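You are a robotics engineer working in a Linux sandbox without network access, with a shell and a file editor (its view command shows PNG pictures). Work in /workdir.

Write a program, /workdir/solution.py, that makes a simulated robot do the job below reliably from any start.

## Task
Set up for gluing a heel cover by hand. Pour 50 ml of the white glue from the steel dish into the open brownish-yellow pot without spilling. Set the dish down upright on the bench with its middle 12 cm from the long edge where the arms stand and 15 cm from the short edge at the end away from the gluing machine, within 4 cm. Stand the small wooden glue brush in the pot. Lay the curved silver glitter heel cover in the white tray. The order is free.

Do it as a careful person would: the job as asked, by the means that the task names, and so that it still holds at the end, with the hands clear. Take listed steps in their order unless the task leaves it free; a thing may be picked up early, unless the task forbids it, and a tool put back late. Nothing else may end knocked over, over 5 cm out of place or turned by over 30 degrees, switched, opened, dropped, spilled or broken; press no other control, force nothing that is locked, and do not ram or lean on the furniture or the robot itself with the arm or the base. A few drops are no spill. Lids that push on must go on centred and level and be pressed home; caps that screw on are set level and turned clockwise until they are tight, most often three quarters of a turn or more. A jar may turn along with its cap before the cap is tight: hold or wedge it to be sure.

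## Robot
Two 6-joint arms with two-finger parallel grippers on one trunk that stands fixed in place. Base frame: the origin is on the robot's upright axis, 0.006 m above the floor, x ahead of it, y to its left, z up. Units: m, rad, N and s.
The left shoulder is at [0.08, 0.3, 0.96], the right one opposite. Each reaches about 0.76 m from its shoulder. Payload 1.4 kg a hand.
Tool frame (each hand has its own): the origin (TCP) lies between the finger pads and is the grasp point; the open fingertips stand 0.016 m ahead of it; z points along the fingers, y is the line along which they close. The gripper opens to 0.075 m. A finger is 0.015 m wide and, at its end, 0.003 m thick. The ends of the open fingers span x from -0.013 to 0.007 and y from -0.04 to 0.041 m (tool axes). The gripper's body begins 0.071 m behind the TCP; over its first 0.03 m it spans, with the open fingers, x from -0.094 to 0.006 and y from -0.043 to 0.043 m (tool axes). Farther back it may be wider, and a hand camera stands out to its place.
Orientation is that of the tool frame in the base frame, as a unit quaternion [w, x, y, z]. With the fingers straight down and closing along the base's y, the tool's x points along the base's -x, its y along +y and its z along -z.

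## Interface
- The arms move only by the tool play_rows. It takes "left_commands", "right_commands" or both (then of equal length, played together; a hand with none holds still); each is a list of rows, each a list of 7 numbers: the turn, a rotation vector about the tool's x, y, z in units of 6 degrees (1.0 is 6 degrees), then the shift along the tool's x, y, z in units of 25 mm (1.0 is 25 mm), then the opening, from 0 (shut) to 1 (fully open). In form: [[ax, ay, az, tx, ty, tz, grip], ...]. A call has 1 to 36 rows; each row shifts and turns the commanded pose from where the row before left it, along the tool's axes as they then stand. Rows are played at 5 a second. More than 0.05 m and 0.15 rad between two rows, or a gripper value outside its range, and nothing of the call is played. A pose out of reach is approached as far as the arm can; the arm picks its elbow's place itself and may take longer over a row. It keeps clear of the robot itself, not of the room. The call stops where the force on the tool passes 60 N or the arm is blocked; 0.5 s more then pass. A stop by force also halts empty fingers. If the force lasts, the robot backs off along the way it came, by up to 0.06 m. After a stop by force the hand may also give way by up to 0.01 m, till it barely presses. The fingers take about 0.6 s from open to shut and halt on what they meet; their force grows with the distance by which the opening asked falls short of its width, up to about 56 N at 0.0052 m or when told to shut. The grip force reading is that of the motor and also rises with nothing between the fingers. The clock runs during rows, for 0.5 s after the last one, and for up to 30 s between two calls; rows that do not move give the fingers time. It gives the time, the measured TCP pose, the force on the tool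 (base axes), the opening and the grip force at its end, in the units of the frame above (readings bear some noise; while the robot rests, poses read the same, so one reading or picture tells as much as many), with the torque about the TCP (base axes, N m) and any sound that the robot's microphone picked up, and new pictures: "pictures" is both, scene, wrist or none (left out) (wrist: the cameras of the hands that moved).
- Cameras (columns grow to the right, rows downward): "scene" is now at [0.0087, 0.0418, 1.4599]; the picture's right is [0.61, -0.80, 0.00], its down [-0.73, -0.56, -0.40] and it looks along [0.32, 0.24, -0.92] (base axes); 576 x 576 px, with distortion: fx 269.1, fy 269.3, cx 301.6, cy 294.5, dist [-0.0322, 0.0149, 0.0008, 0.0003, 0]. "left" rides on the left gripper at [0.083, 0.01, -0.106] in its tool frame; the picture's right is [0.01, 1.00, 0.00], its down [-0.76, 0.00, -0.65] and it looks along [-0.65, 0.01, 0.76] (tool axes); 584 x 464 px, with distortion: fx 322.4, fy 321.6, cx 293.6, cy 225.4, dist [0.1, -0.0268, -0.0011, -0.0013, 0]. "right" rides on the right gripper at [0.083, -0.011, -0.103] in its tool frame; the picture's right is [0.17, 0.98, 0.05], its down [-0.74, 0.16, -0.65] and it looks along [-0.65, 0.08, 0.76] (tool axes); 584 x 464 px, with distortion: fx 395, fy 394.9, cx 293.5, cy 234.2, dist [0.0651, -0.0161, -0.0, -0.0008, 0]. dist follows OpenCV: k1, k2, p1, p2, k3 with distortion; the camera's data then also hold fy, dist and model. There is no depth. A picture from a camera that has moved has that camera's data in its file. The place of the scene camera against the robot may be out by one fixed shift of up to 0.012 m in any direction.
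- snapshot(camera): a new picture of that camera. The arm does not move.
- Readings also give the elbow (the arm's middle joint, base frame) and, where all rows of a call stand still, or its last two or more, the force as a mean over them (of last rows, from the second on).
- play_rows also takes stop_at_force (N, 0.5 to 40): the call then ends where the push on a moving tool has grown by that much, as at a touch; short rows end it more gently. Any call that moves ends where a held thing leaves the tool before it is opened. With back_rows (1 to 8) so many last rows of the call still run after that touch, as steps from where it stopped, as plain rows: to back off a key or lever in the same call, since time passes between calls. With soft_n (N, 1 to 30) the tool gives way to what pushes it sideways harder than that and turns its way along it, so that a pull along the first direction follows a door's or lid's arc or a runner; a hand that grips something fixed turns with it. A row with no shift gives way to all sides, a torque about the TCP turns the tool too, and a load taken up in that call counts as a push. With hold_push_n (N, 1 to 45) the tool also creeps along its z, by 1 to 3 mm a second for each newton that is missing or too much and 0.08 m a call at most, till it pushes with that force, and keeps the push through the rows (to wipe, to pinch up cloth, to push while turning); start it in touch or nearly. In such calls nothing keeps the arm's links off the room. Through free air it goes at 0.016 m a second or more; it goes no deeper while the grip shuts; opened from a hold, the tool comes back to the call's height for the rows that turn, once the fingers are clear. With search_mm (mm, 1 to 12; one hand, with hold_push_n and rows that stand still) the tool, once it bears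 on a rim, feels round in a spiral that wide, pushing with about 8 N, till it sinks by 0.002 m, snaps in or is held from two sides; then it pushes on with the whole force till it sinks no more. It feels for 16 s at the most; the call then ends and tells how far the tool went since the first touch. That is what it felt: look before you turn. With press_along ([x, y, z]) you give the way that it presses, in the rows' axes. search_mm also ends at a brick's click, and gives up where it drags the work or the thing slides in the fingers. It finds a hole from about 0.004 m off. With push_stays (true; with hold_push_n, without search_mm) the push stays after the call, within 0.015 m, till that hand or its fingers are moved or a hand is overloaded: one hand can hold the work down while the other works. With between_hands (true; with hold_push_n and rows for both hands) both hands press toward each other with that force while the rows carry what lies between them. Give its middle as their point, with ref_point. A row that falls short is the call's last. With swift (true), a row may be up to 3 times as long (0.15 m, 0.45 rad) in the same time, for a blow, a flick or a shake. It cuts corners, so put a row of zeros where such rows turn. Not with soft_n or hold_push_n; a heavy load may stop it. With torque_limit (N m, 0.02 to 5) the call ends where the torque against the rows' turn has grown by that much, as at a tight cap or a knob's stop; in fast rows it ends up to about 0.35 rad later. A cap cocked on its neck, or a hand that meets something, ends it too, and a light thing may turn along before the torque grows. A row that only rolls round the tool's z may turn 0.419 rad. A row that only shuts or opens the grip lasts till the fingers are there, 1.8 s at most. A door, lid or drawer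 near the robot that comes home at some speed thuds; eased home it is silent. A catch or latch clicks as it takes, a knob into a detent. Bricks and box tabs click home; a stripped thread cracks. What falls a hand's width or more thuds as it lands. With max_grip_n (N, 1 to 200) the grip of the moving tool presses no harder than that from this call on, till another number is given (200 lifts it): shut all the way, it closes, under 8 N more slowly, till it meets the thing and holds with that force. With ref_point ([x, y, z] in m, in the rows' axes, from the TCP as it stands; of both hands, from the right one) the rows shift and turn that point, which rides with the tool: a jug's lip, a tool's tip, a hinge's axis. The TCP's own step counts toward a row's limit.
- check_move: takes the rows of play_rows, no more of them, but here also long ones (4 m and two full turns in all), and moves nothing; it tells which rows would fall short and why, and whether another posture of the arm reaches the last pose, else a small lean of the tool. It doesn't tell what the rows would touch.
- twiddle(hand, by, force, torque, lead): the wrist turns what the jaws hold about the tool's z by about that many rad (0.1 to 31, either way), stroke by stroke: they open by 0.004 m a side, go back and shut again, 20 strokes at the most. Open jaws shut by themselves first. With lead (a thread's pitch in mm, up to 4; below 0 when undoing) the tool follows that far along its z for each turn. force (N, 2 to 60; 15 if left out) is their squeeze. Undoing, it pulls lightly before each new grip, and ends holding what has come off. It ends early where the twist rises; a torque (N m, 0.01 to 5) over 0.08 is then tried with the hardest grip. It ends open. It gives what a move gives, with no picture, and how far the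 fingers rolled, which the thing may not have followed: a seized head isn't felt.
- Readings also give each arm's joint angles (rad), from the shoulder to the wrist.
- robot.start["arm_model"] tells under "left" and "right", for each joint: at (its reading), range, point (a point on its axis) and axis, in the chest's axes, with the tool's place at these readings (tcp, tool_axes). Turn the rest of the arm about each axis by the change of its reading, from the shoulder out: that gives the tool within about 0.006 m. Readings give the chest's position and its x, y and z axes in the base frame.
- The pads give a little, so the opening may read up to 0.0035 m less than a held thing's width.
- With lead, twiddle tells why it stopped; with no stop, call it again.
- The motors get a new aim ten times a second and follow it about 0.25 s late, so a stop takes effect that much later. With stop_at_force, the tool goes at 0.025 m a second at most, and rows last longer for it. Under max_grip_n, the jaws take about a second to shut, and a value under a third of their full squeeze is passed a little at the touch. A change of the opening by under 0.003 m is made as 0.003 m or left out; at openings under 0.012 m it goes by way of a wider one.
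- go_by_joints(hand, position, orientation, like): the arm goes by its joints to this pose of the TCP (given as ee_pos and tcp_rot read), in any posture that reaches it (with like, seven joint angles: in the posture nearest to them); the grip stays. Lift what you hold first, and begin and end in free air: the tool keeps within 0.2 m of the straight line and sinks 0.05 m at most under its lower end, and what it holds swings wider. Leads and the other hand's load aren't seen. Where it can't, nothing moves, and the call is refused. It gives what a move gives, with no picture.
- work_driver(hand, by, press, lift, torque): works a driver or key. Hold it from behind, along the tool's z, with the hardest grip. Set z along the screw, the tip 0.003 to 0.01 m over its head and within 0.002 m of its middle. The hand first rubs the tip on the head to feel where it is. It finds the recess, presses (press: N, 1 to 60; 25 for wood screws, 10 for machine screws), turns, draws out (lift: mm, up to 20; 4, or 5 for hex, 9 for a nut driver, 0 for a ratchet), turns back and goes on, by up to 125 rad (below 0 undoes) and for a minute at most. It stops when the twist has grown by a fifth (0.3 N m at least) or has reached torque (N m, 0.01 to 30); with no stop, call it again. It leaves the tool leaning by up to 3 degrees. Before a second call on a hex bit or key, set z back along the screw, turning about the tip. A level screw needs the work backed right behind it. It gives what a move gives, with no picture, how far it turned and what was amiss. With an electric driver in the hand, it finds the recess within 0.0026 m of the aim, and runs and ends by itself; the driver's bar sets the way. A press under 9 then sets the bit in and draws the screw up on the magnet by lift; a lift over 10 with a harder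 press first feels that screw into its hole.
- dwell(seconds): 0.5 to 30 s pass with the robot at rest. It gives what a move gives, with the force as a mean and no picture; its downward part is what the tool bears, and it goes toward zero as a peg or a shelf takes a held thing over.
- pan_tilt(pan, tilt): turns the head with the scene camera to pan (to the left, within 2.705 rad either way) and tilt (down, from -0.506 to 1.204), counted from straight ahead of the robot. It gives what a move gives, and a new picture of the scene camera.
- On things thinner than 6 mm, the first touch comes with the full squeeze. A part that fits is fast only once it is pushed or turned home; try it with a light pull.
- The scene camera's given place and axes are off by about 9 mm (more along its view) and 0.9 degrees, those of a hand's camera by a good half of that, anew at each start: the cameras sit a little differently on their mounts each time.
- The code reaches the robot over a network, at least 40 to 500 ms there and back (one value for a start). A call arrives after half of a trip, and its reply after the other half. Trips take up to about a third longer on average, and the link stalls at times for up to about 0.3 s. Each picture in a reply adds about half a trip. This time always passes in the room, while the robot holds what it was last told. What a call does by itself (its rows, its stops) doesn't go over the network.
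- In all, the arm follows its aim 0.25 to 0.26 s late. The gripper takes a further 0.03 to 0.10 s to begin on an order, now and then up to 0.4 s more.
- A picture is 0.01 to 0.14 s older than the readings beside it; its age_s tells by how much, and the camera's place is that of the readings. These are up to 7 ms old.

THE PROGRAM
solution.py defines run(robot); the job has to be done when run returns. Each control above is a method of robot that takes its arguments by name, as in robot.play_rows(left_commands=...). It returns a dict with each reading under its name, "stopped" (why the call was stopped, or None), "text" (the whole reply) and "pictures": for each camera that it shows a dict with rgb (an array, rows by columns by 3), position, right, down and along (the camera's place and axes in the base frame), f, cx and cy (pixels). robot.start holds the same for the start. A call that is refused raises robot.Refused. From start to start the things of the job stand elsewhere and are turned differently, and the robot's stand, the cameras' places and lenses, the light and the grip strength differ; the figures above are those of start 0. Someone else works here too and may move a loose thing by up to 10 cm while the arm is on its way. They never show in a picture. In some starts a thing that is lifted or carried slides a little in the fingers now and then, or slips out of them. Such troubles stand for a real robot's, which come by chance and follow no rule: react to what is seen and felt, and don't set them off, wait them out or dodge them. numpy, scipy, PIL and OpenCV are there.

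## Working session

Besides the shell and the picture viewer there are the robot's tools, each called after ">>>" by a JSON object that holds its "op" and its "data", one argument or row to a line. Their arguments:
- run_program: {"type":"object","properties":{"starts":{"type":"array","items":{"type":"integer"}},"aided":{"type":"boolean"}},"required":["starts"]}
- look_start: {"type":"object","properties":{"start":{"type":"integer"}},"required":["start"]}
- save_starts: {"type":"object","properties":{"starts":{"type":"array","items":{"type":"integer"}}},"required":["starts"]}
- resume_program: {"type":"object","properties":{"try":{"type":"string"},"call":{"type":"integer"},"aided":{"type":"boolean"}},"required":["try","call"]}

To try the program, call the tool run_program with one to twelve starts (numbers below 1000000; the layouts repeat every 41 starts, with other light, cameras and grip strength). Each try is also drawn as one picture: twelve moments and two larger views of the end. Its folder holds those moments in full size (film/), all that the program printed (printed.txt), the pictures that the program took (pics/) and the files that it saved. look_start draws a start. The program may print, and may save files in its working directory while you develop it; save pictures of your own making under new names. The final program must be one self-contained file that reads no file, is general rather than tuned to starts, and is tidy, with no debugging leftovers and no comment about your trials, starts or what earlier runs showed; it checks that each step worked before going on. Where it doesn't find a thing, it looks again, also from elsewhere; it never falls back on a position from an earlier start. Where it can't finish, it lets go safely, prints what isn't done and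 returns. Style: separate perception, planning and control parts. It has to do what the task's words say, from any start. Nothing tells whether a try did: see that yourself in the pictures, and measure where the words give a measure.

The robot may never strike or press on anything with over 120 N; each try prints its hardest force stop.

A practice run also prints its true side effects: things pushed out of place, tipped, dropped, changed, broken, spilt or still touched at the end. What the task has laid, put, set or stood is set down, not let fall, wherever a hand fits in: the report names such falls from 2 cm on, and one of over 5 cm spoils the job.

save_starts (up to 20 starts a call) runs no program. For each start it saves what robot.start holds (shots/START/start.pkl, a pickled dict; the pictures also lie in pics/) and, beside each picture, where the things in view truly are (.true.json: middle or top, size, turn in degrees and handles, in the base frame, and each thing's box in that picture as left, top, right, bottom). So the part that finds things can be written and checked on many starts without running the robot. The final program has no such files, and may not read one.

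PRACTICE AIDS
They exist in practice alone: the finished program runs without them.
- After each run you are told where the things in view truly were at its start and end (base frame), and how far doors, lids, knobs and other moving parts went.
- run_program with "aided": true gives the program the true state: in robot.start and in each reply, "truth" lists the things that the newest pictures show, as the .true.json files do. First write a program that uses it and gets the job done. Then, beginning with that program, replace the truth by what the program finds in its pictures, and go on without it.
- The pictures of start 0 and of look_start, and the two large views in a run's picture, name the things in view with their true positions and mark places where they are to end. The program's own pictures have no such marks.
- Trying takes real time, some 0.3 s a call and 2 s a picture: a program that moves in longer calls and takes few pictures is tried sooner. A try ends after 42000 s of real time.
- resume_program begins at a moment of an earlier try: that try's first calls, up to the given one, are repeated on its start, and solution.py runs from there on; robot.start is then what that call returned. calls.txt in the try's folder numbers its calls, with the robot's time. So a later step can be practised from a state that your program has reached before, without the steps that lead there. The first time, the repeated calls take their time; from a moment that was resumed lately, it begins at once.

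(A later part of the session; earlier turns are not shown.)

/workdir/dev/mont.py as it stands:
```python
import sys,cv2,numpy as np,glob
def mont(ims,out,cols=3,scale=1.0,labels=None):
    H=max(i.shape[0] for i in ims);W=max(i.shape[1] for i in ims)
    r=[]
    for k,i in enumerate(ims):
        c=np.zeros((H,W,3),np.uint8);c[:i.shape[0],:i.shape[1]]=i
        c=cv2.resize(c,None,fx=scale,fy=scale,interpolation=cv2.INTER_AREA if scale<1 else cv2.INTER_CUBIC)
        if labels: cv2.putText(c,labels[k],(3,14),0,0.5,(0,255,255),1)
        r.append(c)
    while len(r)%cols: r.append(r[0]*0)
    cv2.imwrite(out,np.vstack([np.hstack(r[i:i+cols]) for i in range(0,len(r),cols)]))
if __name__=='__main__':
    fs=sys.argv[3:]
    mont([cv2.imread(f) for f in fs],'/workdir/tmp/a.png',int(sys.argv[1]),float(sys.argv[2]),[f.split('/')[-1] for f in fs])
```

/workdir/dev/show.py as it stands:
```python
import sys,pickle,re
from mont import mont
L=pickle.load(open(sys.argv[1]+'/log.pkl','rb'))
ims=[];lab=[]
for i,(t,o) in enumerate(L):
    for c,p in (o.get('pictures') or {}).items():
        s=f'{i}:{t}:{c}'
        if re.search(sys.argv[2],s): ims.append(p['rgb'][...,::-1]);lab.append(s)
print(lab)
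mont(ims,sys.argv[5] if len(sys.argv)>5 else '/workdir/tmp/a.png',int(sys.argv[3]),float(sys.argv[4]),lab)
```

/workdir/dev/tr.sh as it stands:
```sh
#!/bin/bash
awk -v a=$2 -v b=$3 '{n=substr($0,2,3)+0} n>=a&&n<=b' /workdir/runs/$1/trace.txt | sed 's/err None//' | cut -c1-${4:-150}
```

>>> {"op": "run_program", "data": {
  "starts": [2,4,8,9,11,13,15,17,18]
}}

```text
start 2: the program ran to its end; ended at 641 s after 373 calls; force stops 0; side effects: none; picture: runs/023_start2/film.png
truly, at the start (base frame, m): steel glue dish middle [0.608, -0.233, 0.775], turned -136.0 degrees; yellow glue pot middle [0.523, -0.073, 0.797], turned 43.0 degrees; bench back strip top [0.283, 0.106, 0.754], turned 138.0 degrees; glue brush middle [0.404, -0.115, 0.759], turned -112.0 degrees; long glitter heel cover middle [0.396, -0.009, 0.755], its own corners [[0.427, 0.016, 0.755], [0.399, 0.065, 0.755], [0.348, -0.065, 0.755], [0.403, -0.048, 0.755]], 100% lying open; white work tray middle [0.281, 0.089, 0.769], turned -20.0 degrees; rubber stamp middle [0.435, 0.221, 0.795], turned 137.0 degrees; batch card middle [0.316, 0.321, 0.763], turned 147.0 degrees; glued block of batch cards middle [0.317, 0.315, 0.759], turned 140.0 degrees; large shoe heel middle [0.491, 0.27, 0.767], turned 46.0 degrees; tally sheet middle [0.397, 0.43, 0.768], its own corners [[0.506, 0.446, 0.767], [0.418, 0.539, 0.767], [0.288, 0.414, 0.767], [0.377, 0.322, 0.767]], 100% lying open; tally book middle [0.409, 0.441, 0.762], turned 134.0 degrees; small shoe heel middle [0.523, 0.139, 0.764], turned 6.0 degrees; yellow pull ring middle [0.273, 0.476, 0.757], turned 114.0 degrees; large shoe heel middle [0.587, 0.427, 0.78], turned 114.0 degrees; medium shoe heel middle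 [0.598, 0.201, 0.765], turned -147.0 degrees
truly, at the end (base frame, m): steel glue dish middle [0.693, -0.279, 0.775], turned -124.0 degrees; yellow glue pot middle [0.524, -0.073, 0.797], turned 43.0 degrees; bench back strip top [0.283, 0.106, 0.754], turned 138.0 degrees; glue brush middle [0.448, -0.086, 0.759], turned 98.0 degrees; long glitter heel cover middle [0.289, 0.094, 0.764], its own corners [[0.27, 0.118, 0.759], [0.236, 0.073, 0.759], [0.337, 0.058, 0.761], [0.316, 0.111, 0.759]], 100% lying open; white work tray middle [0.281, 0.089, 0.769], turned -20.0 degrees; tally sheet middle [0.397, 0.43, 0.768], its own corners [[0.506, 0.446, 0.767], [0.418, 0.539, 0.767], [0.288, 0.414, 0.767], [0.377, 0.322, 0.767]], 100% lying open; tally book middle [0.409, 0.441, 0.762], turned 134.0 degrees; yellow pull ring middle [0.273, 0.476, 0.757], turned 114.0 degrees; batch card middle [0.316, 0.321, 0.763], turned 147.0 degrees; glue pot lid middle [0.31, 0.553, 0.759], turned 138.0 degrees; glued block of batch cards middle [0.317, 0.315, 0.759], turned 140.0 degrees; wooden mallet middle [0.223, 0.597, 0.808], turned -161.0 degrees; tangle of rubber bands middle [0.176, 0.592, 0.774], turned 153.0 degrees; rubber stamp middle [0.435, 0.221, 0.795], turned 137.0 degrees; medium shoe heel middle [0.552, 0.49, 0.765], turned 58.0 degrees
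[  7   22.2] scale 1.0007 true {} head [26.1  3.8 -2.9] cam [[2.9, -5.7, 3.1]] goal [ 0.695  -0.2828  0.7505]
Done: laying the heel cover in the tray.
[118  210.0] poured 50.0
[140  253.5] poured stock 51.9
Done: pouring 50 ml of glue into the pot.
Done: setting the dish down by the bench's corner.
[197  340.1] RECOVER Trouble('a pose is out of reach')
[229  394.3] RECOVER Trouble('a pose is out of reach')
[261  448.0] RECOVER Trouble('a pose is out of reach')
[292  500.8] RECOVER Trouble('a pose is out of reach')
[327  559.1] RECOVER Trouble('a pose is out of reach')
[360  615.0] RECOVER Trouble('a pose is out of reach')
Not done: standing the brush in the pot: a pose is out of reach.
wall 3283 clock 640.9 calls 374

start 4: the program ran to its end; ended at 420 s after 251 calls; force stops 0; side effects: none; picture: runs/023_start4/film.png
truly, at the start (base frame, m): steel glue dish middle [0.618, -0.305, 0.799], turned -5.0 degrees; yellow glue pot middle [0.52, -0.183, 0.821], turned -47.0 degrees; bench back strip top [0.286, 0.058, 0.778], turned 129.0 degrees; glue brush middle [0.443, -0.224, 0.783], turned -73.0 degrees; long glitter heel cover middle [0.382, -0.076, 0.778], its own corners [[0.418, -0.057, 0.778], [0.397, -0.002, 0.778], [0.325, -0.126, 0.778], [0.382, -0.117, 0.778]], 100% lying open; white work tray middle [0.284, 0.058, 0.793], turned 110.0 degrees; batch card middle [0.355, 0.27, 0.787], turned 138.0 degrees; glued block of batch cards middle [0.355, 0.264, 0.783], turned 131.0 degrees; tally sheet middle [0.455, 0.367, 0.791], its own corners [[0.568, 0.366, 0.791], [0.493, 0.474, 0.791], [0.341, 0.369, 0.791], [0.416, 0.261, 0.791]], 100% lying open; tally book middle [0.468, 0.376, 0.785], turned 125.0 degrees; rubber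 stamp middle [0.42, 0.173, 0.819], turned 162.0 degrees; yellow pull ring middle [0.379, 0.435, 0.78], turned 137.0 degrees; glue pot lid middle [0.386, 0.506, 0.782], turned 129.0 degrees; large shoe heel middle [0.561, 0.148, 0.79], turned 13.0 degrees; large shoe heel middle [0.646, 0.334, 0.804], turned 105.0 degrees; medium shoe heel middle [0.621, 0.403, 0.789], turned 49.0 degrees
truly, at the end (base frame, m): steel glue dish middle [0.642, -0.404, 0.799], turned 115.0 degrees; yellow glue pot middle [0.541, -0.102, 0.821], turned -47.0 degrees; bench back strip top [0.286, 0.058, 0.778], turned 129.0 degrees; glue brush middle [0.558, -0.111, 0.838], turned 137.0 degrees; long glitter heel cover middle [0.28, 0.059, 0.785], its own corners [[0.29, 0.089, 0.783], [0.237, 0.112, 0.782], [0.281, -0.008, 0.782], [0.308, 0.044, 0.782]], 100% lying open; white work tray middle [0.284, 0.058, 0.793], turned 110.0 degrees; batch card middle [0.355, 0.27, 0.787], turned 138.0 degrees; yellow pull ring middle [0.379, 0.435, 0.78], turned 137.0 degrees; glued block of batch cards middle [0.355, 0.264, 0.783], turned 131.0 degrees; tally sheet middle [0.455, 0.367, 0.791], its own corners [[0.568, 0.366, 0.791], [0.493, 0.474, 0.791], [0.341, 0.369, 0.791], [0.416, 0.261, 0.791]], 100% lying open; tally book middle [0.468, 0.376, 0.785], turned 125.0 degrees; glue pot lid middle [0.386, 0.506, 0.782], turned 129.0 degrees; wooden mallet middle [0.306, 0.564, 0.832], turned -170.0 degrees; rubber stamp middle [0.42, 0.173, 0.819], turned 162.0 degrees; tangle of rubber bands middle [0.257, 0.567, 0.798], turned 144.0 degrees; tangle of rubber bands middle [0.294, 0.616, 0.798], turned 144.0 degrees
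[  7   23.5] scale 1.0578 true {} head [19.6 10.9 -6.2] cam [[-7.6, -2.1, 2.2]] goal [ 0.6549 -0.4096  0.7765]
Done: laying the heel cover in the tray.
[115  194.9] RECOVER Moved('the pot is not where it was')
[133  225.5] poured stock 31.7
[177  299.4] poured 50.0
[197  338.6] poured stock 50.1
Done: pouring 50 ml of glue into the pot.
Done: setting the dish down by the bench's corner.
Done: standing the brush in the pot.
wall 2953 clock 419.6 calls 252

start 8: the program ran to its end; ended at 302 s after 189 calls; force stops 0; side effects: none; picture: runs/023_start8/film.png
truly, at the start (base frame, m): steel glue dish middle [0.615, -0.214, 0.75], turned -119.0 degrees; yellow glue pot middle [0.505, -0.07, 0.772], turned -111.0 degrees; bench back strip top [0.27, 0.059, 0.731], turned 137.0 degrees; glue brush middle [0.45, -0.149, 0.735], turned -65.0 degrees; long glitter heel cover middle [0.377, -0.054, 0.731], its own corners [[0.408, -0.031, 0.731], [0.381, 0.017, 0.731], [0.329, -0.108, 0.731], [0.382, -0.092, 0.731]], 100% lying open; white work tray middle [0.267, 0.074, 0.745], turned -94.0 degrees; batch card middle [0.306, 0.268, 0.739], turned 146.0 degrees; glued block of batch cards middle [0.307, 0.261, 0.735], turned 139.0 degrees; tally sheet middle [0.387, 0.371, 0.743], its own corners [[0.494, 0.385, 0.743], [0.41, 0.476, 0.743], [0.281, 0.358, 0.743], [0.365, 0.267, 0.743]], 100% lying open; rubber stamp middle [0.393, 0.176, 0.77], turned 137.0 degrees; tally book middle [0.399, 0.382, 0.737], turned 133.0 degrees; yellow pull ring middle [0.308, 0.426, 0.733], turned 145.0 degrees; glue pot lid middle [0.306, 0.493, 0.735], turned 137.0 degrees; wooden mallet middle [0.222, 0.537, 0.782], turned -162.0 degrees; large shoe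 heel middle [0.531, 0.201, 0.743], turned 71.0 degrees; large shoe heel middle [0.571, 0.365, 0.756], turned 113.0 degrees
truly, at the end (base frame, m): steel glue dish middle [0.678, -0.319, 0.75], turned -107.0 degrees; yellow glue pot middle [0.505, -0.07, 0.772], turned -111.0 degrees; bench back strip top [0.27, 0.059, 0.731], turned 137.0 degrees; glue brush middle [0.505, -0.065, 0.782], turned -89.0 degrees; long glitter heel cover middle [0.277, 0.078, 0.74], its own corners [[0.298, 0.093, 0.735], [0.263, 0.136, 0.735], [0.249, 0.026, 0.735], [0.295, 0.058, 0.736]], 96% lying open; white work tray middle [0.267, 0.074, 0.745], turned -94.0 degrees; tally sheet middle [0.387, 0.371, 0.743], its own corners [[0.494, 0.385, 0.743], [0.41, 0.476, 0.743], [0.281, 0.358, 0.743], [0.365, 0.267, 0.743]], 100% lying open; yellow pull ring middle [0.308, 0.426, 0.733], turned 145.0 degrees; tally book middle [0.399, 0.382, 0.737], turned 133.0 degrees; glue pot lid middle [0.306, 0.493, 0.735], turned 137.0 degrees; batch card middle [0.306, 0.268, 0.739], turned 146.0 degrees; glued block of batch cards middle [0.307, 0.261, 0.735], turned 139.0 degrees; wooden mallet middle [0.222, 0.537, 0.782], turned -162.0 degrees; tangle of rubber bands middle [0.176, 0.533, 0.749], turned 151.0 degrees; bundle of maroon heel covers middle [0.316, 0.595, 0.734], turned 141.0 degrees; tangle of rubber bands middle [0.204, 0.584, 0.749], turned 151.0 degrees
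[  7   19.1] scale 0.9756 true {} head [-7.8 -7.2 -5.4] cam [[0.3, 5.1, 4.5]] goal [ 0.6636 -0.3118  0.7287]
Done: laying the heel cover in the tray.
[122  190.3] poured 50.0
[144  231.9] poured stock 49.2
Done: pouring 50 ml of glue into the pot.
Done: setting the dish down by the bench's corner.
Done: standing the brush in the pot.
wall 2657 clock 301.8 calls 190

start 9: the program ran to its end; ended at 343 s after 187 calls; force stops 0; side effects: none; picture: runs/023_start9/film.png
truly, at the start (base frame, m): steel glue dish middle [0.608, -0.19, 0.745], turned 173.0 degrees; yellow glue pot middle [0.537, -0.054, 0.767], turned -102.0 degrees; bench back strip top [0.278, 0.125, 0.726], turned 136.0 degrees; glue brush middle [0.419, -0.099, 0.73], turned 102.0 degrees; long glitter heel cover middle [0.384, 0.011, 0.726], its own corners [[0.415, 0.033, 0.726], [0.389, 0.082, 0.726], [0.336, -0.043, 0.726], [0.389, -0.028, 0.726]], 100% lying open; white work tray middle [0.243, 0.175, 0.74], turned 21.0 degrees; rubber stamp middle [0.414, 0.224, 0.765], turned 102.0 degrees; small shoe heel middle [0.505, 0.167, 0.735], turned -4.0 degrees; large shoe heel middle [0.533, 0.095, 0.733], turned 139.0 degrees; glued block of batch cards middle [0.317, 0.328, 0.73], turned 138.0 degrees; batch card middle [0.317, 0.334, 0.734], turned 145.0 degrees; large shoe heel middle [0.493, 0.255, 0.738], turned 52.0 degrees; medium shoe heel middle [0.587, 0.064, 0.736], turned 157.0 degrees; medium shoe heel middle [0.599, 0.114, 0.736], turned -25.0 degrees
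truly, at the end (base frame, m): steel glue dish middle [0.665, -0.258, 0.745], turned -174.0 degrees; yellow glue pot middle [0.537, -0.054, 0.767], turned -102.0 degrees; bench back strip top [0.278, 0.125, 0.726], turned 136.0 degrees; glue brush middle [0.554, -0.062, 0.783], turned 142.0 degrees; long glitter heel cover middle [0.245, 0.176, 0.733], its own corners [[0.274, 0.164, 0.731], [0.294, 0.216, 0.73], [0.181, 0.179, 0.73], [0.227, 0.149, 0.73]], 100% lying open; white work tray middle [0.243, 0.175, 0.74], turned 21.0 degrees; tally sheet middle [0.399, 0.437, 0.738], its own corners [[0.505, 0.45, 0.738], [0.422, 0.542, 0.738], [0.292, 0.425, 0.738], [0.375, 0.332, 0.738]], 100% lying open; batch card middle [0.317, 0.334, 0.734], turned 145.0 degrees; tally book middle [0.41, 0.448, 0.733], turned 132.0 degrees; glued block of batch cards middle [0.317, 0.328, 0.73], turned 138.0 degrees; yellow pull ring middle [0.319, 0.492, 0.728], turned 144.0 degrees; glue pot lid middle [0.317, 0.56, 0.73], turned 136.0 degrees; rubber stamp middle [0.414, 0.224, 0.765], turned 102.0 degrees; wooden mallet middle [0.234, 0.605, 0.778], turned -163.0 degrees; tangle of rubber bands middle [0.188, 0.602, 0.745], turned 151.0 degrees; large shoe heel middle [0.493, 0.255, 0.738], turned 52.0 degrees
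[  7   23.2] scale 0.9792 true {} head [ -2.4  11.  -18.4] cam [[-7.2, -3.6, 4.4]] goal [ 0.6634 -0.2593  0.7216]
Done: laying the heel cover in the tray.
[105  202.7] poured 50.0
[125  246.0] poured stock 50.9
Done: pouring 50 ml of glue into the pot.
Done: setting the dish down by the bench's corner.
Done: standing the brush in the pot.
wall 2914 clock 342.8 calls 188

start 11: the program ran to its end; ended at 315 s after 196 calls; force stops 0; side effects: none; picture: runs/023_start11/film.png
truly, at the start (base frame, m): steel glue dish middle [0.6, -0.25, 0.786], turned -91.0 degrees; yellow glue pot middle [0.557, -0.078, 0.808], turned 148.0 degrees; bench back strip top [0.32, 0.104, 0.765], turned 136.0 degrees; glue brush middle [0.397, -0.121, 0.77], turned 145.0 degrees; long glitter heel cover middle [0.431, -0.015, 0.766], its own corners [[0.464, 0.009, 0.766], [0.436, 0.06, 0.766], [0.382, -0.071, 0.766], [0.437, -0.055, 0.766]], 100% lying open; white work tray middle [0.285, 0.058, 0.781], turned -178.0 degrees; batch card middle [0.358, 0.322, 0.774], turned 145.0 degrees; glued block of batch cards middle [0.36, 0.315, 0.77], turned 138.0 degrees; rubber stamp middle [0.472, 0.231, 0.806], turned 118.0 degrees; tally sheet middle [0.444, 0.43, 0.778], its own corners [[0.555, 0.444, 0.778], [0.468, 0.54, 0.778], [0.333, 0.417, 0.778], [0.42, 0.321, 0.778]], 100% lying open; tally book middle [0.456, 0.441, 0.772], turned 132.0 degrees; large shoe heel middle [0.546, 0.274, 0.778], turned 40.0 degrees; yellow pull ring middle [0.352, 0.486, 0.768], turned 133.0 degrees; medium shoe heel middle [0.594, 0.203, 0.776], turned -148.0 degrees; small shoe heel middle [0.562, 0.129, 0.775], turned -6.0 degrees; medium shoe heel middle [0.582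, 0.515, 0.776], turned 17.0 degrees
truly, at the end (base frame, m): steel glue dish middle [0.727, -0.292, 0.786], turned -86.0 degrees; yellow glue pot middle [0.559, -0.079, 0.808], turned 148.0 degrees; bench back strip top [0.32, 0.104, 0.765], turned 136.0 degrees; glue brush middle [0.563, -0.07, 0.828], turned -21.0 degrees; long glitter heel cover middle [0.287, 0.065, 0.775], its own corners [[0.264, 0.084, 0.771], [0.234, 0.035, 0.77], [0.345, 0.046, 0.77], [0.306, 0.089, 0.77]], 96% lying open; white work tray middle [0.285, 0.058, 0.781], turned -178.0 degrees; batch card middle [0.358, 0.322, 0.774], turned 145.0 degrees; glued block of batch cards middle [0.36, 0.315, 0.77], turned 138.0 degrees; yellow pull ring middle [0.352, 0.486, 0.768], turned 133.0 degrees; tally sheet middle [0.444, 0.43, 0.778], its own corners [[0.555, 0.444, 0.778], [0.468, 0.54, 0.778], [0.333, 0.417, 0.778], [0.42, 0.321, 0.778]], 100% lying open; tally book middle [0.456, 0.441, 0.772], turned 132.0 degrees; glue pot lid middle [0.359, 0.557, 0.77], turned 136.0 degrees; wooden mallet middle [0.272, 0.604, 0.82], turned -162.0 degrees; rubber stamp middle [0.472, 0.231, 0.806], turned 118.0 degrees; tangle of rubber bands middle [0.223, 0.6, 0.785], turned 151.0 degrees; large shoe heel middle [0.546, 0.274, 0.778], turned 40.0 degrees
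[  7   19.2] scale 1.0199 true {} head [-3.1  2.2 -2.9] cam [[1.2, 0.5, 4.6], [1.1, 0.5, 4.5]] goal [ 0.7308 -0.2965  0.7654]
Done: laying the heel cover in the tray.
[104  171.6] poured 50.0
[123  211.2] poured stock 50.8
Done: pouring 50 ml of glue into the pot.
Done: setting the dish down by the bench's corner.
Done: standing the brush in the pot.
wall 2486 clock 315.0 calls 197

start 13: the program ran to its end; ended at 330 s after 189 calls; force stops 0; side effects: none; picture: runs/023_start13/film.png
truly, at the start (base frame, m): steel glue dish middle [0.588, -0.231, 0.748], turned 2.0 degrees; yellow glue pot middle [0.513, -0.086, 0.77], turned 157.0 degrees; bench back strip top [0.28, 0.112, 0.729], turned 138.0 degrees; glue brush middle [0.431, -0.15, 0.733], turned 126.0 degrees; long glitter heel cover middle [0.39, 0.001, 0.729], its own corners [[0.421, 0.025, 0.729], [0.393, 0.073, 0.729], [0.344, -0.054, 0.729], [0.397, -0.037, 0.729]], 100% lying open; white work tray middle [0.259, 0.182, 0.743], turned -46.0 degrees; rubber stamp middle [0.409, 0.21, 0.768], turned 137.0 degrees; small shoe heel middle [0.49, 0.141, 0.738], turned -27.0 degrees; glued block of batch cards middle [0.314, 0.315, 0.734], turned 140.0 degrees; batch card middle [0.313, 0.321, 0.738], turned 147.0 degrees; large shoe heel middle [0.536, 0.089, 0.736], turned 141.0 degrees; large shoe heel middle [0.518, 0.249, 0.741], turned 50.0 degrees; medium shoe heel middle [0.591, 0.061, 0.735], turned 159.0 degrees; medium shoe heel middle [0.6, 0.119, 0.739], turned -25.0 degrees
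truly, at the end (base frame, m): steel glue dish middle [0.678, -0.254, 0.748], turned -2.0 degrees; yellow glue pot middle [0.519, -0.083, 0.77], turned 154.0 degrees; bench back strip top [0.28, 0.112, 0.729], turned 138.0 degrees; glue brush middle [0.514, -0.079, 0.78], turned -54.0 degrees; long glitter heel cover middle [0.264, 0.178, 0.738], its own corners [[0.26, 0.209, 0.734], [0.208, 0.188, 0.733], [0.285, 0.124, 0.736], [0.295, 0.178, 0.733]], 99% lying open; white work tray middle [0.259, 0.182, 0.743], turned -46.0 degrees; tally sheet middle [0.391, 0.427, 0.742], its own corners [[0.497, 0.443, 0.741], [0.411, 0.533, 0.741], [0.285, 0.411, 0.741], [0.371, 0.322, 0.741]], 100% lying open; tally book middle [0.403, 0.438, 0.736], turned 134.0 degrees; batch card middle [0.313, 0.321, 0.738], turned 147.0 degrees; yellow pull ring middle [0.311, 0.479, 0.731], turned 146.0 degrees; glued block of batch cards middle [0.314, 0.315, 0.734], turned 140.0 degrees; glue pot lid middle [0.307, 0.547, 0.733], turned 138.0 degrees; rubber stamp middle [0.409, 0.21, 0.768], turned 137.0 degrees; wooden mallet middle [0.222, 0.589, 0.781], turned -161.0 degrees; medium shoe heel middle [0.508, 0.528, 0.739], turned 50.0 degrees; tangle of rubber bands middle [0.176, 0.584, 0.748], turned 153.0 degrees
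[  7   21.9] scale 0.973 true {} head [ 15.7 -16.5 -12.4] cam [[5.2, -3.3, -4.8]] goal [ 0.6716 -0.2569  0.73  ]
Done: laying the heel cover in the tray.
[105  187.9] poured 50.0
[124  226.9] poured stock 50.4
Done: pouring 50 ml of glue into the pot.
Done: setting the dish down by the bench's corner.
Done: standing the brush in the pot.
wall 2331 clock 330.4 calls 190

start 15: the program ran to its end; ended at 605 s after 386 calls; force stops 0; side effects: none; picture: runs/023_start15/film.png
truly, at the start (base frame, m): steel glue dish middle [0.632, -0.167, 0.746], turned 156.0 degrees; yellow glue pot middle [0.533, -0.055, 0.768], turned 35.0 degrees; bench back strip top [0.326, 0.088, 0.727], turned 140.0 degrees; glue brush middle [0.499, -0.2, 0.731], turned 133.0 degrees; long glitter heel cover middle [0.44, -0.019, 0.727], its own corners [[0.47, 0.006, 0.727], [0.44, 0.052, 0.727], [0.396, -0.076, 0.727], [0.448, -0.057, 0.727]], 100% lying open; white work tray middle [0.269, 0.138, 0.741], turned 7.0 degrees; rubber stamp middle [0.449, 0.189, 0.766], turned 135.0 degrees; glued block of batch cards middle [0.352, 0.292, 0.731], turned 142.0 degrees; batch card middle [0.35, 0.298, 0.735], turned 149.0 degrees; small shoe heel middle [0.546, 0.115, 0.736], turned -10.0 degrees; large shoe heel middle [0.583, 0.075, 0.734], turned 143.0 degrees
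truly, at the end (base frame, m): steel glue dish middle [0.742, -0.269, 0.747], turned 136.0 degrees; yellow glue pot middle [0.559, -0.073, 0.768], turned 37.0 degrees; bench back strip top [0.326, 0.088, 0.727], turned 140.0 degrees; glue brush middle [0.555, -0.066, 0.786], turned -99.0 degrees; long glitter heel cover middle [0.27, 0.147, 0.736], its own corners [[0.247, 0.163, 0.731], [0.219, 0.116, 0.731], [0.328, 0.136, 0.731], [0.285, 0.171, 0.731]], 97% lying open; white work tray middle [0.269, 0.138, 0.741], turned 7.0 degrees; yellow pull ring middle [0.342, 0.456, 0.729], turned 148.0 degrees; tally sheet middle [0.425, 0.407, 0.739], its own corners [[0.531, 0.427, 0.739], [0.441, 0.513, 0.739], [0.32, 0.387, 0.739], [0.409, 0.301, 0.739]], 100% lying open; batch card middle [0.35, 0.298, 0.735], turned 149.0 degrees; tally book middle [0.436, 0.418, 0.734], turned 136.0 degrees; glue pot lid middle [0.336, 0.523, 0.731], turned 140.0 degrees; glued block of batch cards middle [0.352, 0.292, 0.731], turned 142.0 degrees; wooden mallet middle [0.25, 0.563, 0.779], turned -159.0 degrees; tangle of rubber bands middle [0.204, 0.556, 0.746], turned 155.0 degrees; rubber stamp middle [0.449, 0.189, 0.766], turned 135.0 degrees; bundle of maroon heel covers middle [0.34, 0.626, 0.73], turned 145.0 degrees
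[  7   22.4] scale 1.0039 true {} head [  8.1 -22.  -32.8] cam [[-0.7, -4.6, 5.8]] goal [ 0.7411 -0.2657  0.7153]
Done: laying the heel cover in the tray.
[121  203.0] RECOVER Moved('the pot is not where it was')
[139  230.8] poured stock 16.9
[183  303.8] RECOVER Moved('the pot is not where it was')
[200  330.3] poured stock 31.3
[256  416.8] poured 50.0
[279  458.1] poured stock 55.2
Done: pouring 50 ml of glue into the pot.
Done: setting the dish down by the bench's corner.
[311  499.3] RECOVER Trouble('the right arm stopped: stopped in row 6 (right hand): the held thing left the tool; the commanded pose is now the measured one')
Done: standing the brush in the pot.
wall 3493 clock 605.5 calls 387

start 17: the program ran to its end; ended at 485 s after 294 calls; force stops 0; side effects: none; picture: runs/023_start17/film.png
truly, at the start (base frame, m): steel glue dish middle [0.672, -0.2, 0.777], turned 143.0 degrees; yellow glue pot middle [0.588, -0.109, 0.799], turned 76.0 degrees; bench back strip top [0.305, 0.088, 0.756], turned 137.0 degrees; glue brush middle [0.514, -0.227, 0.761], turned -101.0 degrees; long glitter heel cover middle [0.416, -0.029, 0.757], its own corners [[0.448, -0.005, 0.757], [0.42, 0.045, 0.757], [0.367, -0.084, 0.757], [0.422, -0.068, 0.757]], 100% lying open; white work tray middle [0.265, 0.137, 0.771], turned -148.0 degrees; rubber stamp middle [0.442, 0.224, 0.797], turned 154.0 degrees; batch card middle [0.343, 0.303, 0.765], turned 146.0 degrees; glued block of batch cards middle [0.344, 0.296, 0.761], turned 139.0 degrees; tally sheet middle [0.426, 0.41, 0.77], its own corners [[0.536, 0.424, 0.769], [0.449, 0.518, 0.769], [0.317, 0.396, 0.77], [0.404, 0.302, 0.769]], 100% lying open; tally book middle [0.438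, 0.42, 0.764], turned 133.0 degrees; large shoe heel middle [0.554, 0.264, 0.769], turned 29.0 degrees; small shoe heel middle [0.507, 0.161, 0.766], turned -2.0 degrees; yellow pull ring middle [0.344, 0.466, 0.759], turned 145.0 degrees; large shoe heel middle [0.616, 0.403, 0.782], turned 113.0 degrees; glue pot lid middle [0.342, 0.535, 0.761], turned 137.0 degrees
truly, at the end (base frame, m): steel glue dish middle [0.701, -0.301, 0.777], turned 133.0 degrees; yellow glue pot middle [0.596, -0.115, 0.799], turned 78.0 degrees; bench back strip top [0.305, 0.088, 0.756], turned 137.0 degrees; glue brush middle [0.602, -0.116, 0.818], turned -15.0 degrees; long glitter heel cover middle [0.275, 0.139, 0.765], its own corners [[0.303, 0.135, 0.761], [0.308, 0.192, 0.761], [0.216, 0.12, 0.761], [0.273, 0.111, 0.761]], 97% lying open; white work tray middle [0.265, 0.137, 0.771], turned -148.0 degrees; batch card middle [0.343, 0.303, 0.765], turned 146.0 degrees; yellow pull ring middle [0.344, 0.466, 0.759], turned 145.0 degrees; tally sheet middle [0.426, 0.41, 0.77], its own corners [[0.536, 0.424, 0.769], [0.449, 0.518, 0.769], [0.317, 0.396, 0.77], [0.404, 0.302, 0.769]], 100% lying open; glued block of batch cards middle [0.344, 0.296, 0.761], turned 139.0 degrees; tally book middle [0.438, 0.42, 0.764], turned 133.0 degrees; glue pot lid middle [0.342, 0.535, 0.761], turned 137.0 degrees; wooden mallet middle [0.256, 0.581, 0.81], turned -162.0 degrees; rubber stamp middle [0.442, 0.224, 0.797], turned 154.0 degrees; tangle of rubber bands middle [0.209, 0.576, 0.776], turned 151.0 degrees; tangle of rubber bands middle [0.237, 0.629, 0.776], turned 151.0 degrees
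[  7   22.7] scale 0.9802 true {} head [ 6.4 -5.4 24.6] cam [[7.2, -4.7, -7.0]] goal [ 0.6989 -0.303   0.7737]
[ 52   84.4] RECOVER Trouble('the right arm stopped: stopped in row 1 (right hand): the held thing left the tool; the commanded pose is now the measured one')
Done: laying the heel cover in the tray.
[161  264.3] poured 50.0
[183  307.9] poured stock 53.0
Done: pouring 50 ml of glue into the pot.
Done: setting the dish down by the bench's corner.
[193  326.6] RECOVER Moved('the brush is not where it was')
[249  412.9] RECOVER Trouble('the right arm stopped: stopped in row 6 (right hand): the held thing left the tool; the commanded pose is now the measured one')
Done: standing the brush in the pot.
wall 3234 clock 484.8 calls 295

start 18: the program ran to its end; ended at 372 s after 221 calls; force stops 0; side effects: none; picture: runs/023_start18/film.png
truly, at the start (base frame, m): steel glue dish middle [0.653, -0.167, 0.753], turned 47.0 degrees; yellow glue pot middle [0.474, -0.049, 0.774], turned 80.0 degrees; bench back strip top [0.28, 0.113, 0.733], turned 137.0 degrees; glue brush middle [0.528, -0.179, 0.737], turned 118.0 degrees; long glitter heel cover middle [0.389, -0.001, 0.733], its own corners [[0.42, 0.022, 0.733], [0.393, 0.071, 0.733], [0.341, -0.056, 0.733], [0.395, -0.04, 0.733]], 100% lying open; white work tray middle [0.323, 0.144, 0.747], turned 150.0 degrees; batch card middle [0.316, 0.324, 0.741], turned 146.0 degrees; glued block of batch cards middle [0.317, 0.318, 0.737], turned 139.0 degrees; rubber stamp middle [0.416, 0.218, 0.772], turned 98.0 degrees; tally sheet middle [0.397, 0.43, 0.746], its own corners [[0.505, 0.445, 0.746], [0.419, 0.537, 0.746], [0.29, 0.416, 0.746], [0.375, 0.324, 0.745]], 100%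 lying open; tally book middle [0.409, 0.441, 0.74], turned 133.0 degrees; yellow pull ring middle [0.317, 0.485, 0.735], turned 145.0 degrees; large shoe heel middle [0.516, 0.295, 0.745], turned -11.0 degrees; small shoe heel middle [0.481, 0.141, 0.742], turned -26.0 degrees; glue pot lid middle [0.314, 0.553, 0.737], turned 137.0 degrees; wooden mallet middle [0.229, 0.598, 0.785], turned -162.0 degrees
truly, at the end (base frame, m): steel glue dish middle [0.676, -0.261, 0.753], turned 36.0 degrees; yellow glue pot middle [0.476, -0.051, 0.774], turned 80.0 degrees; bench back strip top [0.28, 0.113, 0.733], turned 137.0 degrees; glue brush middle [0.479, -0.056, 0.784], turned 135.0 degrees; long glitter heel cover middle [0.329, 0.153, 0.742], its own corners [[0.319, 0.18, 0.738], [0.268, 0.157, 0.737], [0.369, 0.108, 0.737], [0.356, 0.162, 0.737]], 100% lying open; white work tray middle [0.323, 0.144, 0.747], turned 150.0 degrees; tally sheet middle [0.397, 0.43, 0.746], its own corners [[0.505, 0.445, 0.746], [0.419, 0.537, 0.746], [0.29, 0.416, 0.746], [0.375, 0.324, 0.745]], 100% lying open; batch card middle [0.316, 0.324, 0.741], turned 146.0 degrees; tally book middle [0.409, 0.441, 0.74], turned 133.0 degrees; glued block of batch cards middle [0.317, 0.318, 0.737], turned 139.0 degrees; yellow pull ring middle [0.317, 0.485, 0.735], turned 145.0 degrees; glue pot lid middle [0.314, 0.553, 0.737], turned 137.0 degrees; rubber stamp middle [0.416, 0.218, 0.772], turned 98.0 degrees; wooden mallet middle [0.229, 0.598, 0.785], turned -162.0 degrees; tangle of rubber bands middle [0.183, 0.593, 0.752], turned 152.0 degrees; large shoe heel middle [0.516, 0.295, 0.745], turned -11.0 degrees
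[  9   26.4] scale 0.9889 true {} head [ 18.7 -24.3 -13.4] cam [[5.9, -4.5, -2.9]] goal [ 0.6757 -0.2626  0.7287]
Done: laying the heel cover in the tray.
[125  216.8] poured 50.0
[147  261.5] poured stock 49.8
Done: pouring 50 ml of glue into the pot.
Done: setting the dish down by the bench's corner.
Done: standing the brush in the pot.
wall 3095 clock 372.1 calls 222
```

```bash
cd /workdir && dev/tr.sh 023_start2 140 232 | cut -c1-170; echo; dev/tr.sh 023_start15 0 280 | grep -vE 'note (tray|heel|brush)' | cut -c1-170
```

```text
[140  253.5] note dish [ 0.694 -0.284  0.759] d 0.22 sup 1.00 lev 31.8 ml 35.0 shore 0.99  [0.9 0.5]
[140  253.5] poured stock 51.9
[140  253.5] ===== setting the dish down by the bench's corner
[142  256.1] note dish [ 0.694 -0.285  0.759] d 0.2 sup 0.91 lev 31.5 ml 36.8 shore 0.90  [1.2 0.7]
[142  256.1] ===== standing the brush in the pot
[144  259.7] note pot [ 0.527 -0.086  0.791] d 0.25 sup 0.87  [1.8 2.3]
[146  263.2] note brush [ 0.405 -0.125  0.756] d 0.24 yaw -116  1.00/0.80 1.00/0.80  
[146  263.2] plan_brush (1.22, 0, True) 1.0s
[150  269.2] note brush [ 0.403 -0.122  0.756] d 0.16 yaw -116  0.98/0.80 0.98/0.80  
[157  279.0] touch_down True right lag [-0.5 -0.4  4.5] z 14.5 Fz 1.1 M -0.01 g 26.2 0.1
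[157  279.0] landed [ 0.   0.  -3.9] [[2.9, -5.7, 3.1], [3.4, -5.7, 2.4], [3.4, -5.7, 2.4], [2.9, -5.7, 3.1], [3.0, -5.8, 2.7]]
[160  282.4] set_grip None right lag [ 0.1 -0.5  4.4] z 15.9 Fz 1.2 M 0.01 g 8.1 55.2
[169  298.3] touch_down True right lag [-0.7  0.1  4.8] z 13.7 Fz 1.6 M -0.06 g 8.1 55.1
[172  301.6] set_grip None right lag [0.1 0.8 4.8] z 13.7 Fz 1.3 M -0.02 g 26.1 0.1
[175  307.7] note brush [ 0.443 -0.113  0.756] d 0.25 yaw 98  1.01/0.70 1.01/0.70  
[175  307.7] plan_brush (0.18, 46, False) 0.5s
[179  314.5] note brush [ 0.443 -0.118  0.756] d 0.18 yaw 97  0.97/0.62 0.97/0.62  
[183  318.7] note brush [ 0.444 -0.121  0.756] d 0.18 yaw 97  0.98/0.60 0.98/0.60  
[190  328.2] touch_down True right lag [ 0.1 -0.2  4.3] z 14.4 Fz 2.3 M -0.04 g 25.7 0.2
[190  328.2] landed [ 0.   0.  -3.4] [[2.9, -5.7, 3.1], [3.4, -5.7, 2.4], [3.4, -5.7, 2.4], [2.9, -5.7, 3.1], [3.0, -5.8, 2.7]]
[193  331.7] set_grip None right lag [0.8 0.1 4.4] z 15.1 Fz 0.4 M -0.02 g 5.1 54.6
[197  340.1] note pot [ 0.535 -0.086  0.794] d 0.28 sup 0.89  [1.8 6.8]
[197  340.1] !! bring_over_pot Trouble a pose is out of reach
[197  340.1] RECOVER Trouble('a pose is out of reach')
[204  354.2] touch_down True right lag [ 0.5 -0.1  5.2] z 16.9 Fz -0.1 M -0.06 g 5.0 55.5
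[207  357.4] set_grip None right lag [0.  0.1 4.5] z 16.2 Fz 0.9 M 0.01 g 26.0 0.0
[208  359.5] ===== standing the brush in the pot
[210  362.5] note pot [ 0.527 -0.087  0.791] d 0.24 sup 0.86  [1.7 2.4]
[212  366.8] note brush [ 0.442 -0.113  0.756] d 0.25 yaw 98  1.01/0.70 1.01/0.70  
[212  366.8] plan_brush (0.18, 46, False) 0.7s
[217  375.1] note brush [ 0.441 -0.115  0.756] d 0.18 yaw 97  0.97/0.63 0.97/0.63  
[222  382.6] touch_down True right lag [0.  0.6 4.4] z 15.1 Fz 1.2 M 0.04 g 26.0 0.1
[222  382.6] landed [ 0.   0.  -3.5] [[2.9, -5.7, 3.1], [3.4, -5.7, 2.4], [3.4, -5.7, 2.4], [2.9, -5.7, 3.1], [3.0, -5.8, 2.7]]
[225  385.8] set_grip None right lag [-0.4  0.2  4.2] z 14.8 Fz 2.5 M -0.02 g 5.6 55.3
[229  394.3] note pot [ 0.535 -0.085  0.795] d 0.28 sup 0.92  [1.5 7.1]
[229  394.3] !! bring_over_pot Trouble a pose is out of reach
[229  394.3] RECOVER Trouble('a pose is out of reach')

[  0    0.0] ===== finding the bench, the dish and the pot
[  3    7.1] note dish [ 0.63  -0.144  0.769] d 0.91 sup 0.98 lev 22.9 ml 83.1 shore 0.52  
[  3    7.1] note pot [ 0.528 -0.033  0.791] d 0.81 sup 1.00  
[  5   16.1] note dish [ 0.63  -0.168  0.738] d 0.44 sup 1.00 lev 23.1 ml 82.2 shore 0.72  [-2.8 -0.2]
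[  7   22.4] note dish [ 0.637 -0.166  0.737] d 0.21 sup 0.92 lev 22.5 ml 85.9 shore 0.63  [-0.8  0.7]
[  7   22.4] scale 1.0039 true {} head [  8.1 -22.  -32.8] cam [[-0.7, -4.6, 5.8]] goal [ 0.7411 -0.2657  0.7153]
[  7   22.4] ===== laying the heel cover in the tray
[  7   22.4] plan_cover (0.51, 19, False) 0.0s
[  7   22.4] plan_cover (0.51, 19, False) 0.0s
[  9   29.0] cover share 0.01
[ 11   32.3] plan_cover (0.51, 19, False) 0.0s
[ 22   45.2] touch_down True right lag [1.8 2.1 5.8] z 33.5 Fz 1.9 M -0.0 g 60.0 0.1
[ 36   60.2] touch_down True right lag [1.8 0.5 6.6] z 17.3 Fz 1.2 M -0.01 g 60.0 0.1
[ 36   60.2] landed [  0.    0.  -17.2] [[-0.7, -4.6, 5.8]]
[ 42   66.7] press_evenly None right lag [ 8.5  5.7 29.7] z 13.9 Fz 9.0 M 0.02 g 60.0 0.0
[ 49   87.7] set_grip None right lag [13.9  8.7 29.8] z 14.0 Fz 8.7 M -0.01 g 2.6 12.4
[ 65  109.7] touch_down True right lag [1.7 1.6 5.2] z 22.6 Fz 1.8 M 0.12 g 2.6 12.8
[ 70  119.4] set_grip None right lag [0.4 1.3 1.5] z 24.9 Fz 0.0 M -0.0 g 64.4 0.1
[ 73  123.2] cover share 0.41
[ 73  123.2] ===== pouring 50 ml of glue into the pot
[ 75  129.1] note dish [ 0.636 -0.163  0.719] d 0.22 sup 0.96 lev 22.9 ml 85.0 shore 0.74  [-1.2  0.4]
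[ 77  135.4] note pot [ 0.537 -0.052  0.75 ] d 0.24 sup 0.89  [-1.4  1.2]
[ 80  144.8] note pot [ 0.532 -0.069  0.761] d 0.43 sup 0.99  [0.2 0.9]
[ 80  144.8] watch offset [  5.1  17.1 -11.4] cam []
[ 80  144.8] plan_dish (1.74, 42, False) 2.6s
[ 84  153.4] note dish [ 0.641 -0.158  0.724] d 0.18 sup 0.87 lev 22.9 ml 85.0 shore 0.38  [-0.3  1.6]
[ 87  155.8] note dish [ 0.641 -0.158  0.725] d 0.18 sup 0.87 lev 22.9 ml 85.0 shore 0.42  [-0.4  1.7]
[ 92  160.3] note dish [ 0.639 -0.159  0.726] d 0.16 sup 0.89 lev 22.9 ml 85.0 shore 0.34  [-0.5  1. ]
[101  170.3] set_grip None right lag [ 0.4 -0.  -1.6] z 25.4 Fz -0.5 M -0.04 g 4.6 59.3
[105  174.2] hold 22.6 axis [ 2.8 -0.7] g 4.6 trim [10.   1.9 23.7] lag [ 1.  -1.1  2.9]
[107  177.2] hold 22.6 axis [3.  0.9] g 4.6 trim [10.   1.9 23.7] lag [ 3.4 -0.9  0.3]
[110  181.5] hold 22.6 axis [2.5 1.8] g 4.6 trim [ 4.4  4.5 19.3] lag [-0.5 -0.4  0. ]
[114  187.0] aim off [ 3.9  5.9 -6.7] tilt [19.6 18.8  0.   0. ] lag [-1.1 -0.1 -0.1] sup 0.95
[118  191.1] aim off [ 3.4  7.  -6.9] tilt [19.6 19.4  0.   0. ] lag [-0.1 -0.3 -1.3] sup 0.92
[120  197.7] pot support 0.5
[120  197.7] note pot [ 0.537 -0.052  0.75 ] d 0.43 sup 0.89  
[120  197.7] !! check_pot Moved the pot is not where it was
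[121  203.0] RECOVER Moved('the pot is not where it was')
[124  208.5] hold 22.6 axis [1.1 0.9] g 4.3 trim [5.1 3.5 5.4] lag [-0.2  4.6  1.9]
[130  216.0] touch_down True right lag [-0.8  1.   4.2] z 26.3 Fz 2.0 M -0.0 g 4.3 58.9
[134  219.6] set_grip None right lag [1.  0.6 3.1] z 25.2 Fz 0.5 M -0.03 g 27.5 0.0
[136  222.7] ===== pouring 50 ml of glue into the pot
[139  230.8] note dish [ 0.645 -0.164  0.719] d 0.2 sup 1.00 lev 25.6 ml 69.2 shore 0.88  [-1.1  0.2]
[139  230.8] poured stock 16.9
[141  237.7] note pot [ 0.546 -0.059  0.75 ] d 0.24 sup 0.86  [-1.2  1. ]
[144  247.3] note pot [ 0.546 -0.054  0.748] d 0.44 sup 0.87  [-0.1  0.3]
[144  247.3] watch offset [ 5.9 11.9 -9.5] cam []
[144  247.3] plan_dish (1.86, 42, False) 2.1s
[148  255.5] note dish [ 0.647 -0.157  0.724] d 0.18 sup 0.90 lev 25.6 ml 69.2 shore 0.38  [-0.5  1.4]
[153  260.0] note dish [ 0.647 -0.157  0.725] d 0.18 sup 0.91 lev 25.6 ml 69.2 shore 0.41  [-0.4  1.1]
[158  264.8] note dish [ 0.647 -0.159  0.725] d 0.16 sup 0.89 lev 25.6 ml 69.2 shore 0.28  [-0.4  0.9]
[165  272.4] set_grip None right lag [ 3.6 -0.   2. ] z 25.8 Fz 1.4 M 0.02 g 3.7 59.0
[169  276.3] hold 22.5 axis [ 2.9 -1.6] g 3.6 trim [ 8.4  1.6 24.7] lag [-0.4 -1.2  1.9]
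[171  279.5] hold 22.5 axis [2.5 0.6] g 3.6 trim [ 8.4  1.6 24.7] lag [ 3.3 -1.8  3.2]
[174  283.5] hold 22.5 axis [2.5 1.6] g 3.6 trim [ 5.1  4.9 18.6] lag [-0.7  0.7 -1.5]
[176  287.5] pot support 0.79
[176  287.5] aim off [ 3.1  9.  -6.9] tilt [23.3 21.9  0.   0. ] lag [ 0.1  1.7 -0.8] sup 0.91
[180  291.6] aim off [ 3.1  8.3 -6.1] tilt [23.3 22.8  0.   0. ] lag [ 0.1  0.6 -0.6] sup 0.92
[182  298.2] pot support 0.57
[182  298.2] note pot [ 0.546 -0.059  0.75 ] d 0.44 sup 0.86  
[182  298.2] !! check_pot Moved the pot is not where it was
[183  303.8] RECOVER Moved('the pot is not where it was')
[186  309.2] hold 22.5 axis [0.8 0.7] g 3.6 trim [4.6 0.6 4.8] lag [-0.   2.4  1.7]
[191  315.8] touch_down True right lag [1.2 1.5 4.6] z 26.1 Fz 1.1 M -0.03 g 3.6 58.8
[195  319.3] set_grip None right lag [1.  0.8 4.4] z 25.9 Fz 2.2 M 0.02 g 28.2 0.0
[197  322.5] ===== pouring 50 ml of glue into the pot
[200  330.3] note dish [ 0.654 -0.163  0.719] d 0.2 sup 0.95 lev 28.1 ml 55.5 shore 0.84  [-1.   0.3]
[200  330.3] poured stock 31.3
[202  337.0] note pot [ 0.555 -0.067  0.751] d 0.24 sup 0.87  [-0.9  0.8]
[205  346.0] note pot [ 0.55  -0.063  0.75 ] d 0.44 sup 0.81  [-0.1 -0.7]
[205  346.0] watch offset [10.7  7.9 -8.5] cam []
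[205  346.0] plan_dish (1.77, 42, False) 1.7s
[211  355.8] note dish [ 0.657 -0.166  0.726] d 0.18 sup 0.81 lev 28.1 ml 55.5 shore 0.30  [-0.4 -0.1]
[216  362.6] note dish [ 0.656 -0.163  0.726] d 0.18 sup 0.86 lev 28.1 ml 55.5 shore 0.36  [-0.4  0. ]
[221  367.1] note dish [ 0.656 -0.162  0.727] d 0.16 sup 0.94 lev 28.1 ml 55.5 shore 0.19  [-0.5 -0. ]
[230  376.8] set_grip None right lag [-1.3  0.2 -3.2] z 20.7 Fz 0.7 M -0.06 g 4.8 59.1
[234  380.8] hold 28.6 axis [2.1 0.1] g 4.8 trim [12.5  1.  26.2] lag [ 0.4 -0.2  2.1]
[236  383.7] hold 28.6 axis [3.4 0.6] g 4.6 trim [12.5  1.  26.2] lag [ 3.1 -0.9  0.3]
[241  391.4] hold 28.6 axis [2.4 1.6] g 4.6 trim [ 2.3  2.8 20.7] lag [-1.5 -0.2 -3.1]
[246  398.7] aim off [-1.2 11.3 -6.3] tilt [27.1 26.3  0.   0. ] lag [1.7 1.  5.2] sup 0.87
[250  402.6] aim off [-1.3 11.7 -5.8] tilt [27.1 26.6  0.   0. ] lag [0.4 0.2 1.5] sup 0.98
[252  408.9] aim off [-0.9 10.  -7. ] tilt [41.3 39.5 40.   0.3] lag [ -0.8   0.4 -16.5] sup 0.90
[254  412.0] aim off [-1.   9.3 -6.8] tilt [44.3 42.4  0.   0.3] lag [ -0.4   0.5 -15.5] sup 0.89
[256  416.8] aim off [-2.  11.3 -2.4] tilt [45.7 44.1  0.   0.3] lag [ -0.1  -0.2 -14.8] sup 0.86
[256  416.8] poured 50.0
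[260  429.8] hold 24.0 axis [ 1.2 -1.3] g 4.1 trim [4.8 1.9 5.8] lag [-2.2  6.4 -1.2]
[270  442.1] touch_down True right lag [3.5 3.2 4.3] z 24.0 Fz 1.3 M -0.11 g 4.1 59.2
[274  445.8] set_grip None right lag [2.1 3.2 3. ] z 22.7 Fz 1.7 M -0.04 g 28.1 0.0
[279  458.1] note dish [ 0.741 -0.265  0.725] d 0.2 sup 0.95 lev 32.9 ml 29.6 shore 0.96  [-1.8 -0.9]
[279  458.1] poured stock 55.2
[279  458.1] ===== setting the dish down by the bench's corner
```

```bash
cd /workdir/dev && python show.py ../runs/023_start15 '^(114|118|120|176|180|182|246|250|252|254|256):' 4 0.8
```

```text
['114:PourGlue:left', '118:PourGlue:left', '120:PourGlue:left', '176:PourGlue:left', '180:PourGlue:left', '182:PourGlue:left', '246:PourGlue:left', '250:PourGlue:left', '252:PourGlue:left', '254:PourGlue:left', '256:PourGlue:left']
```

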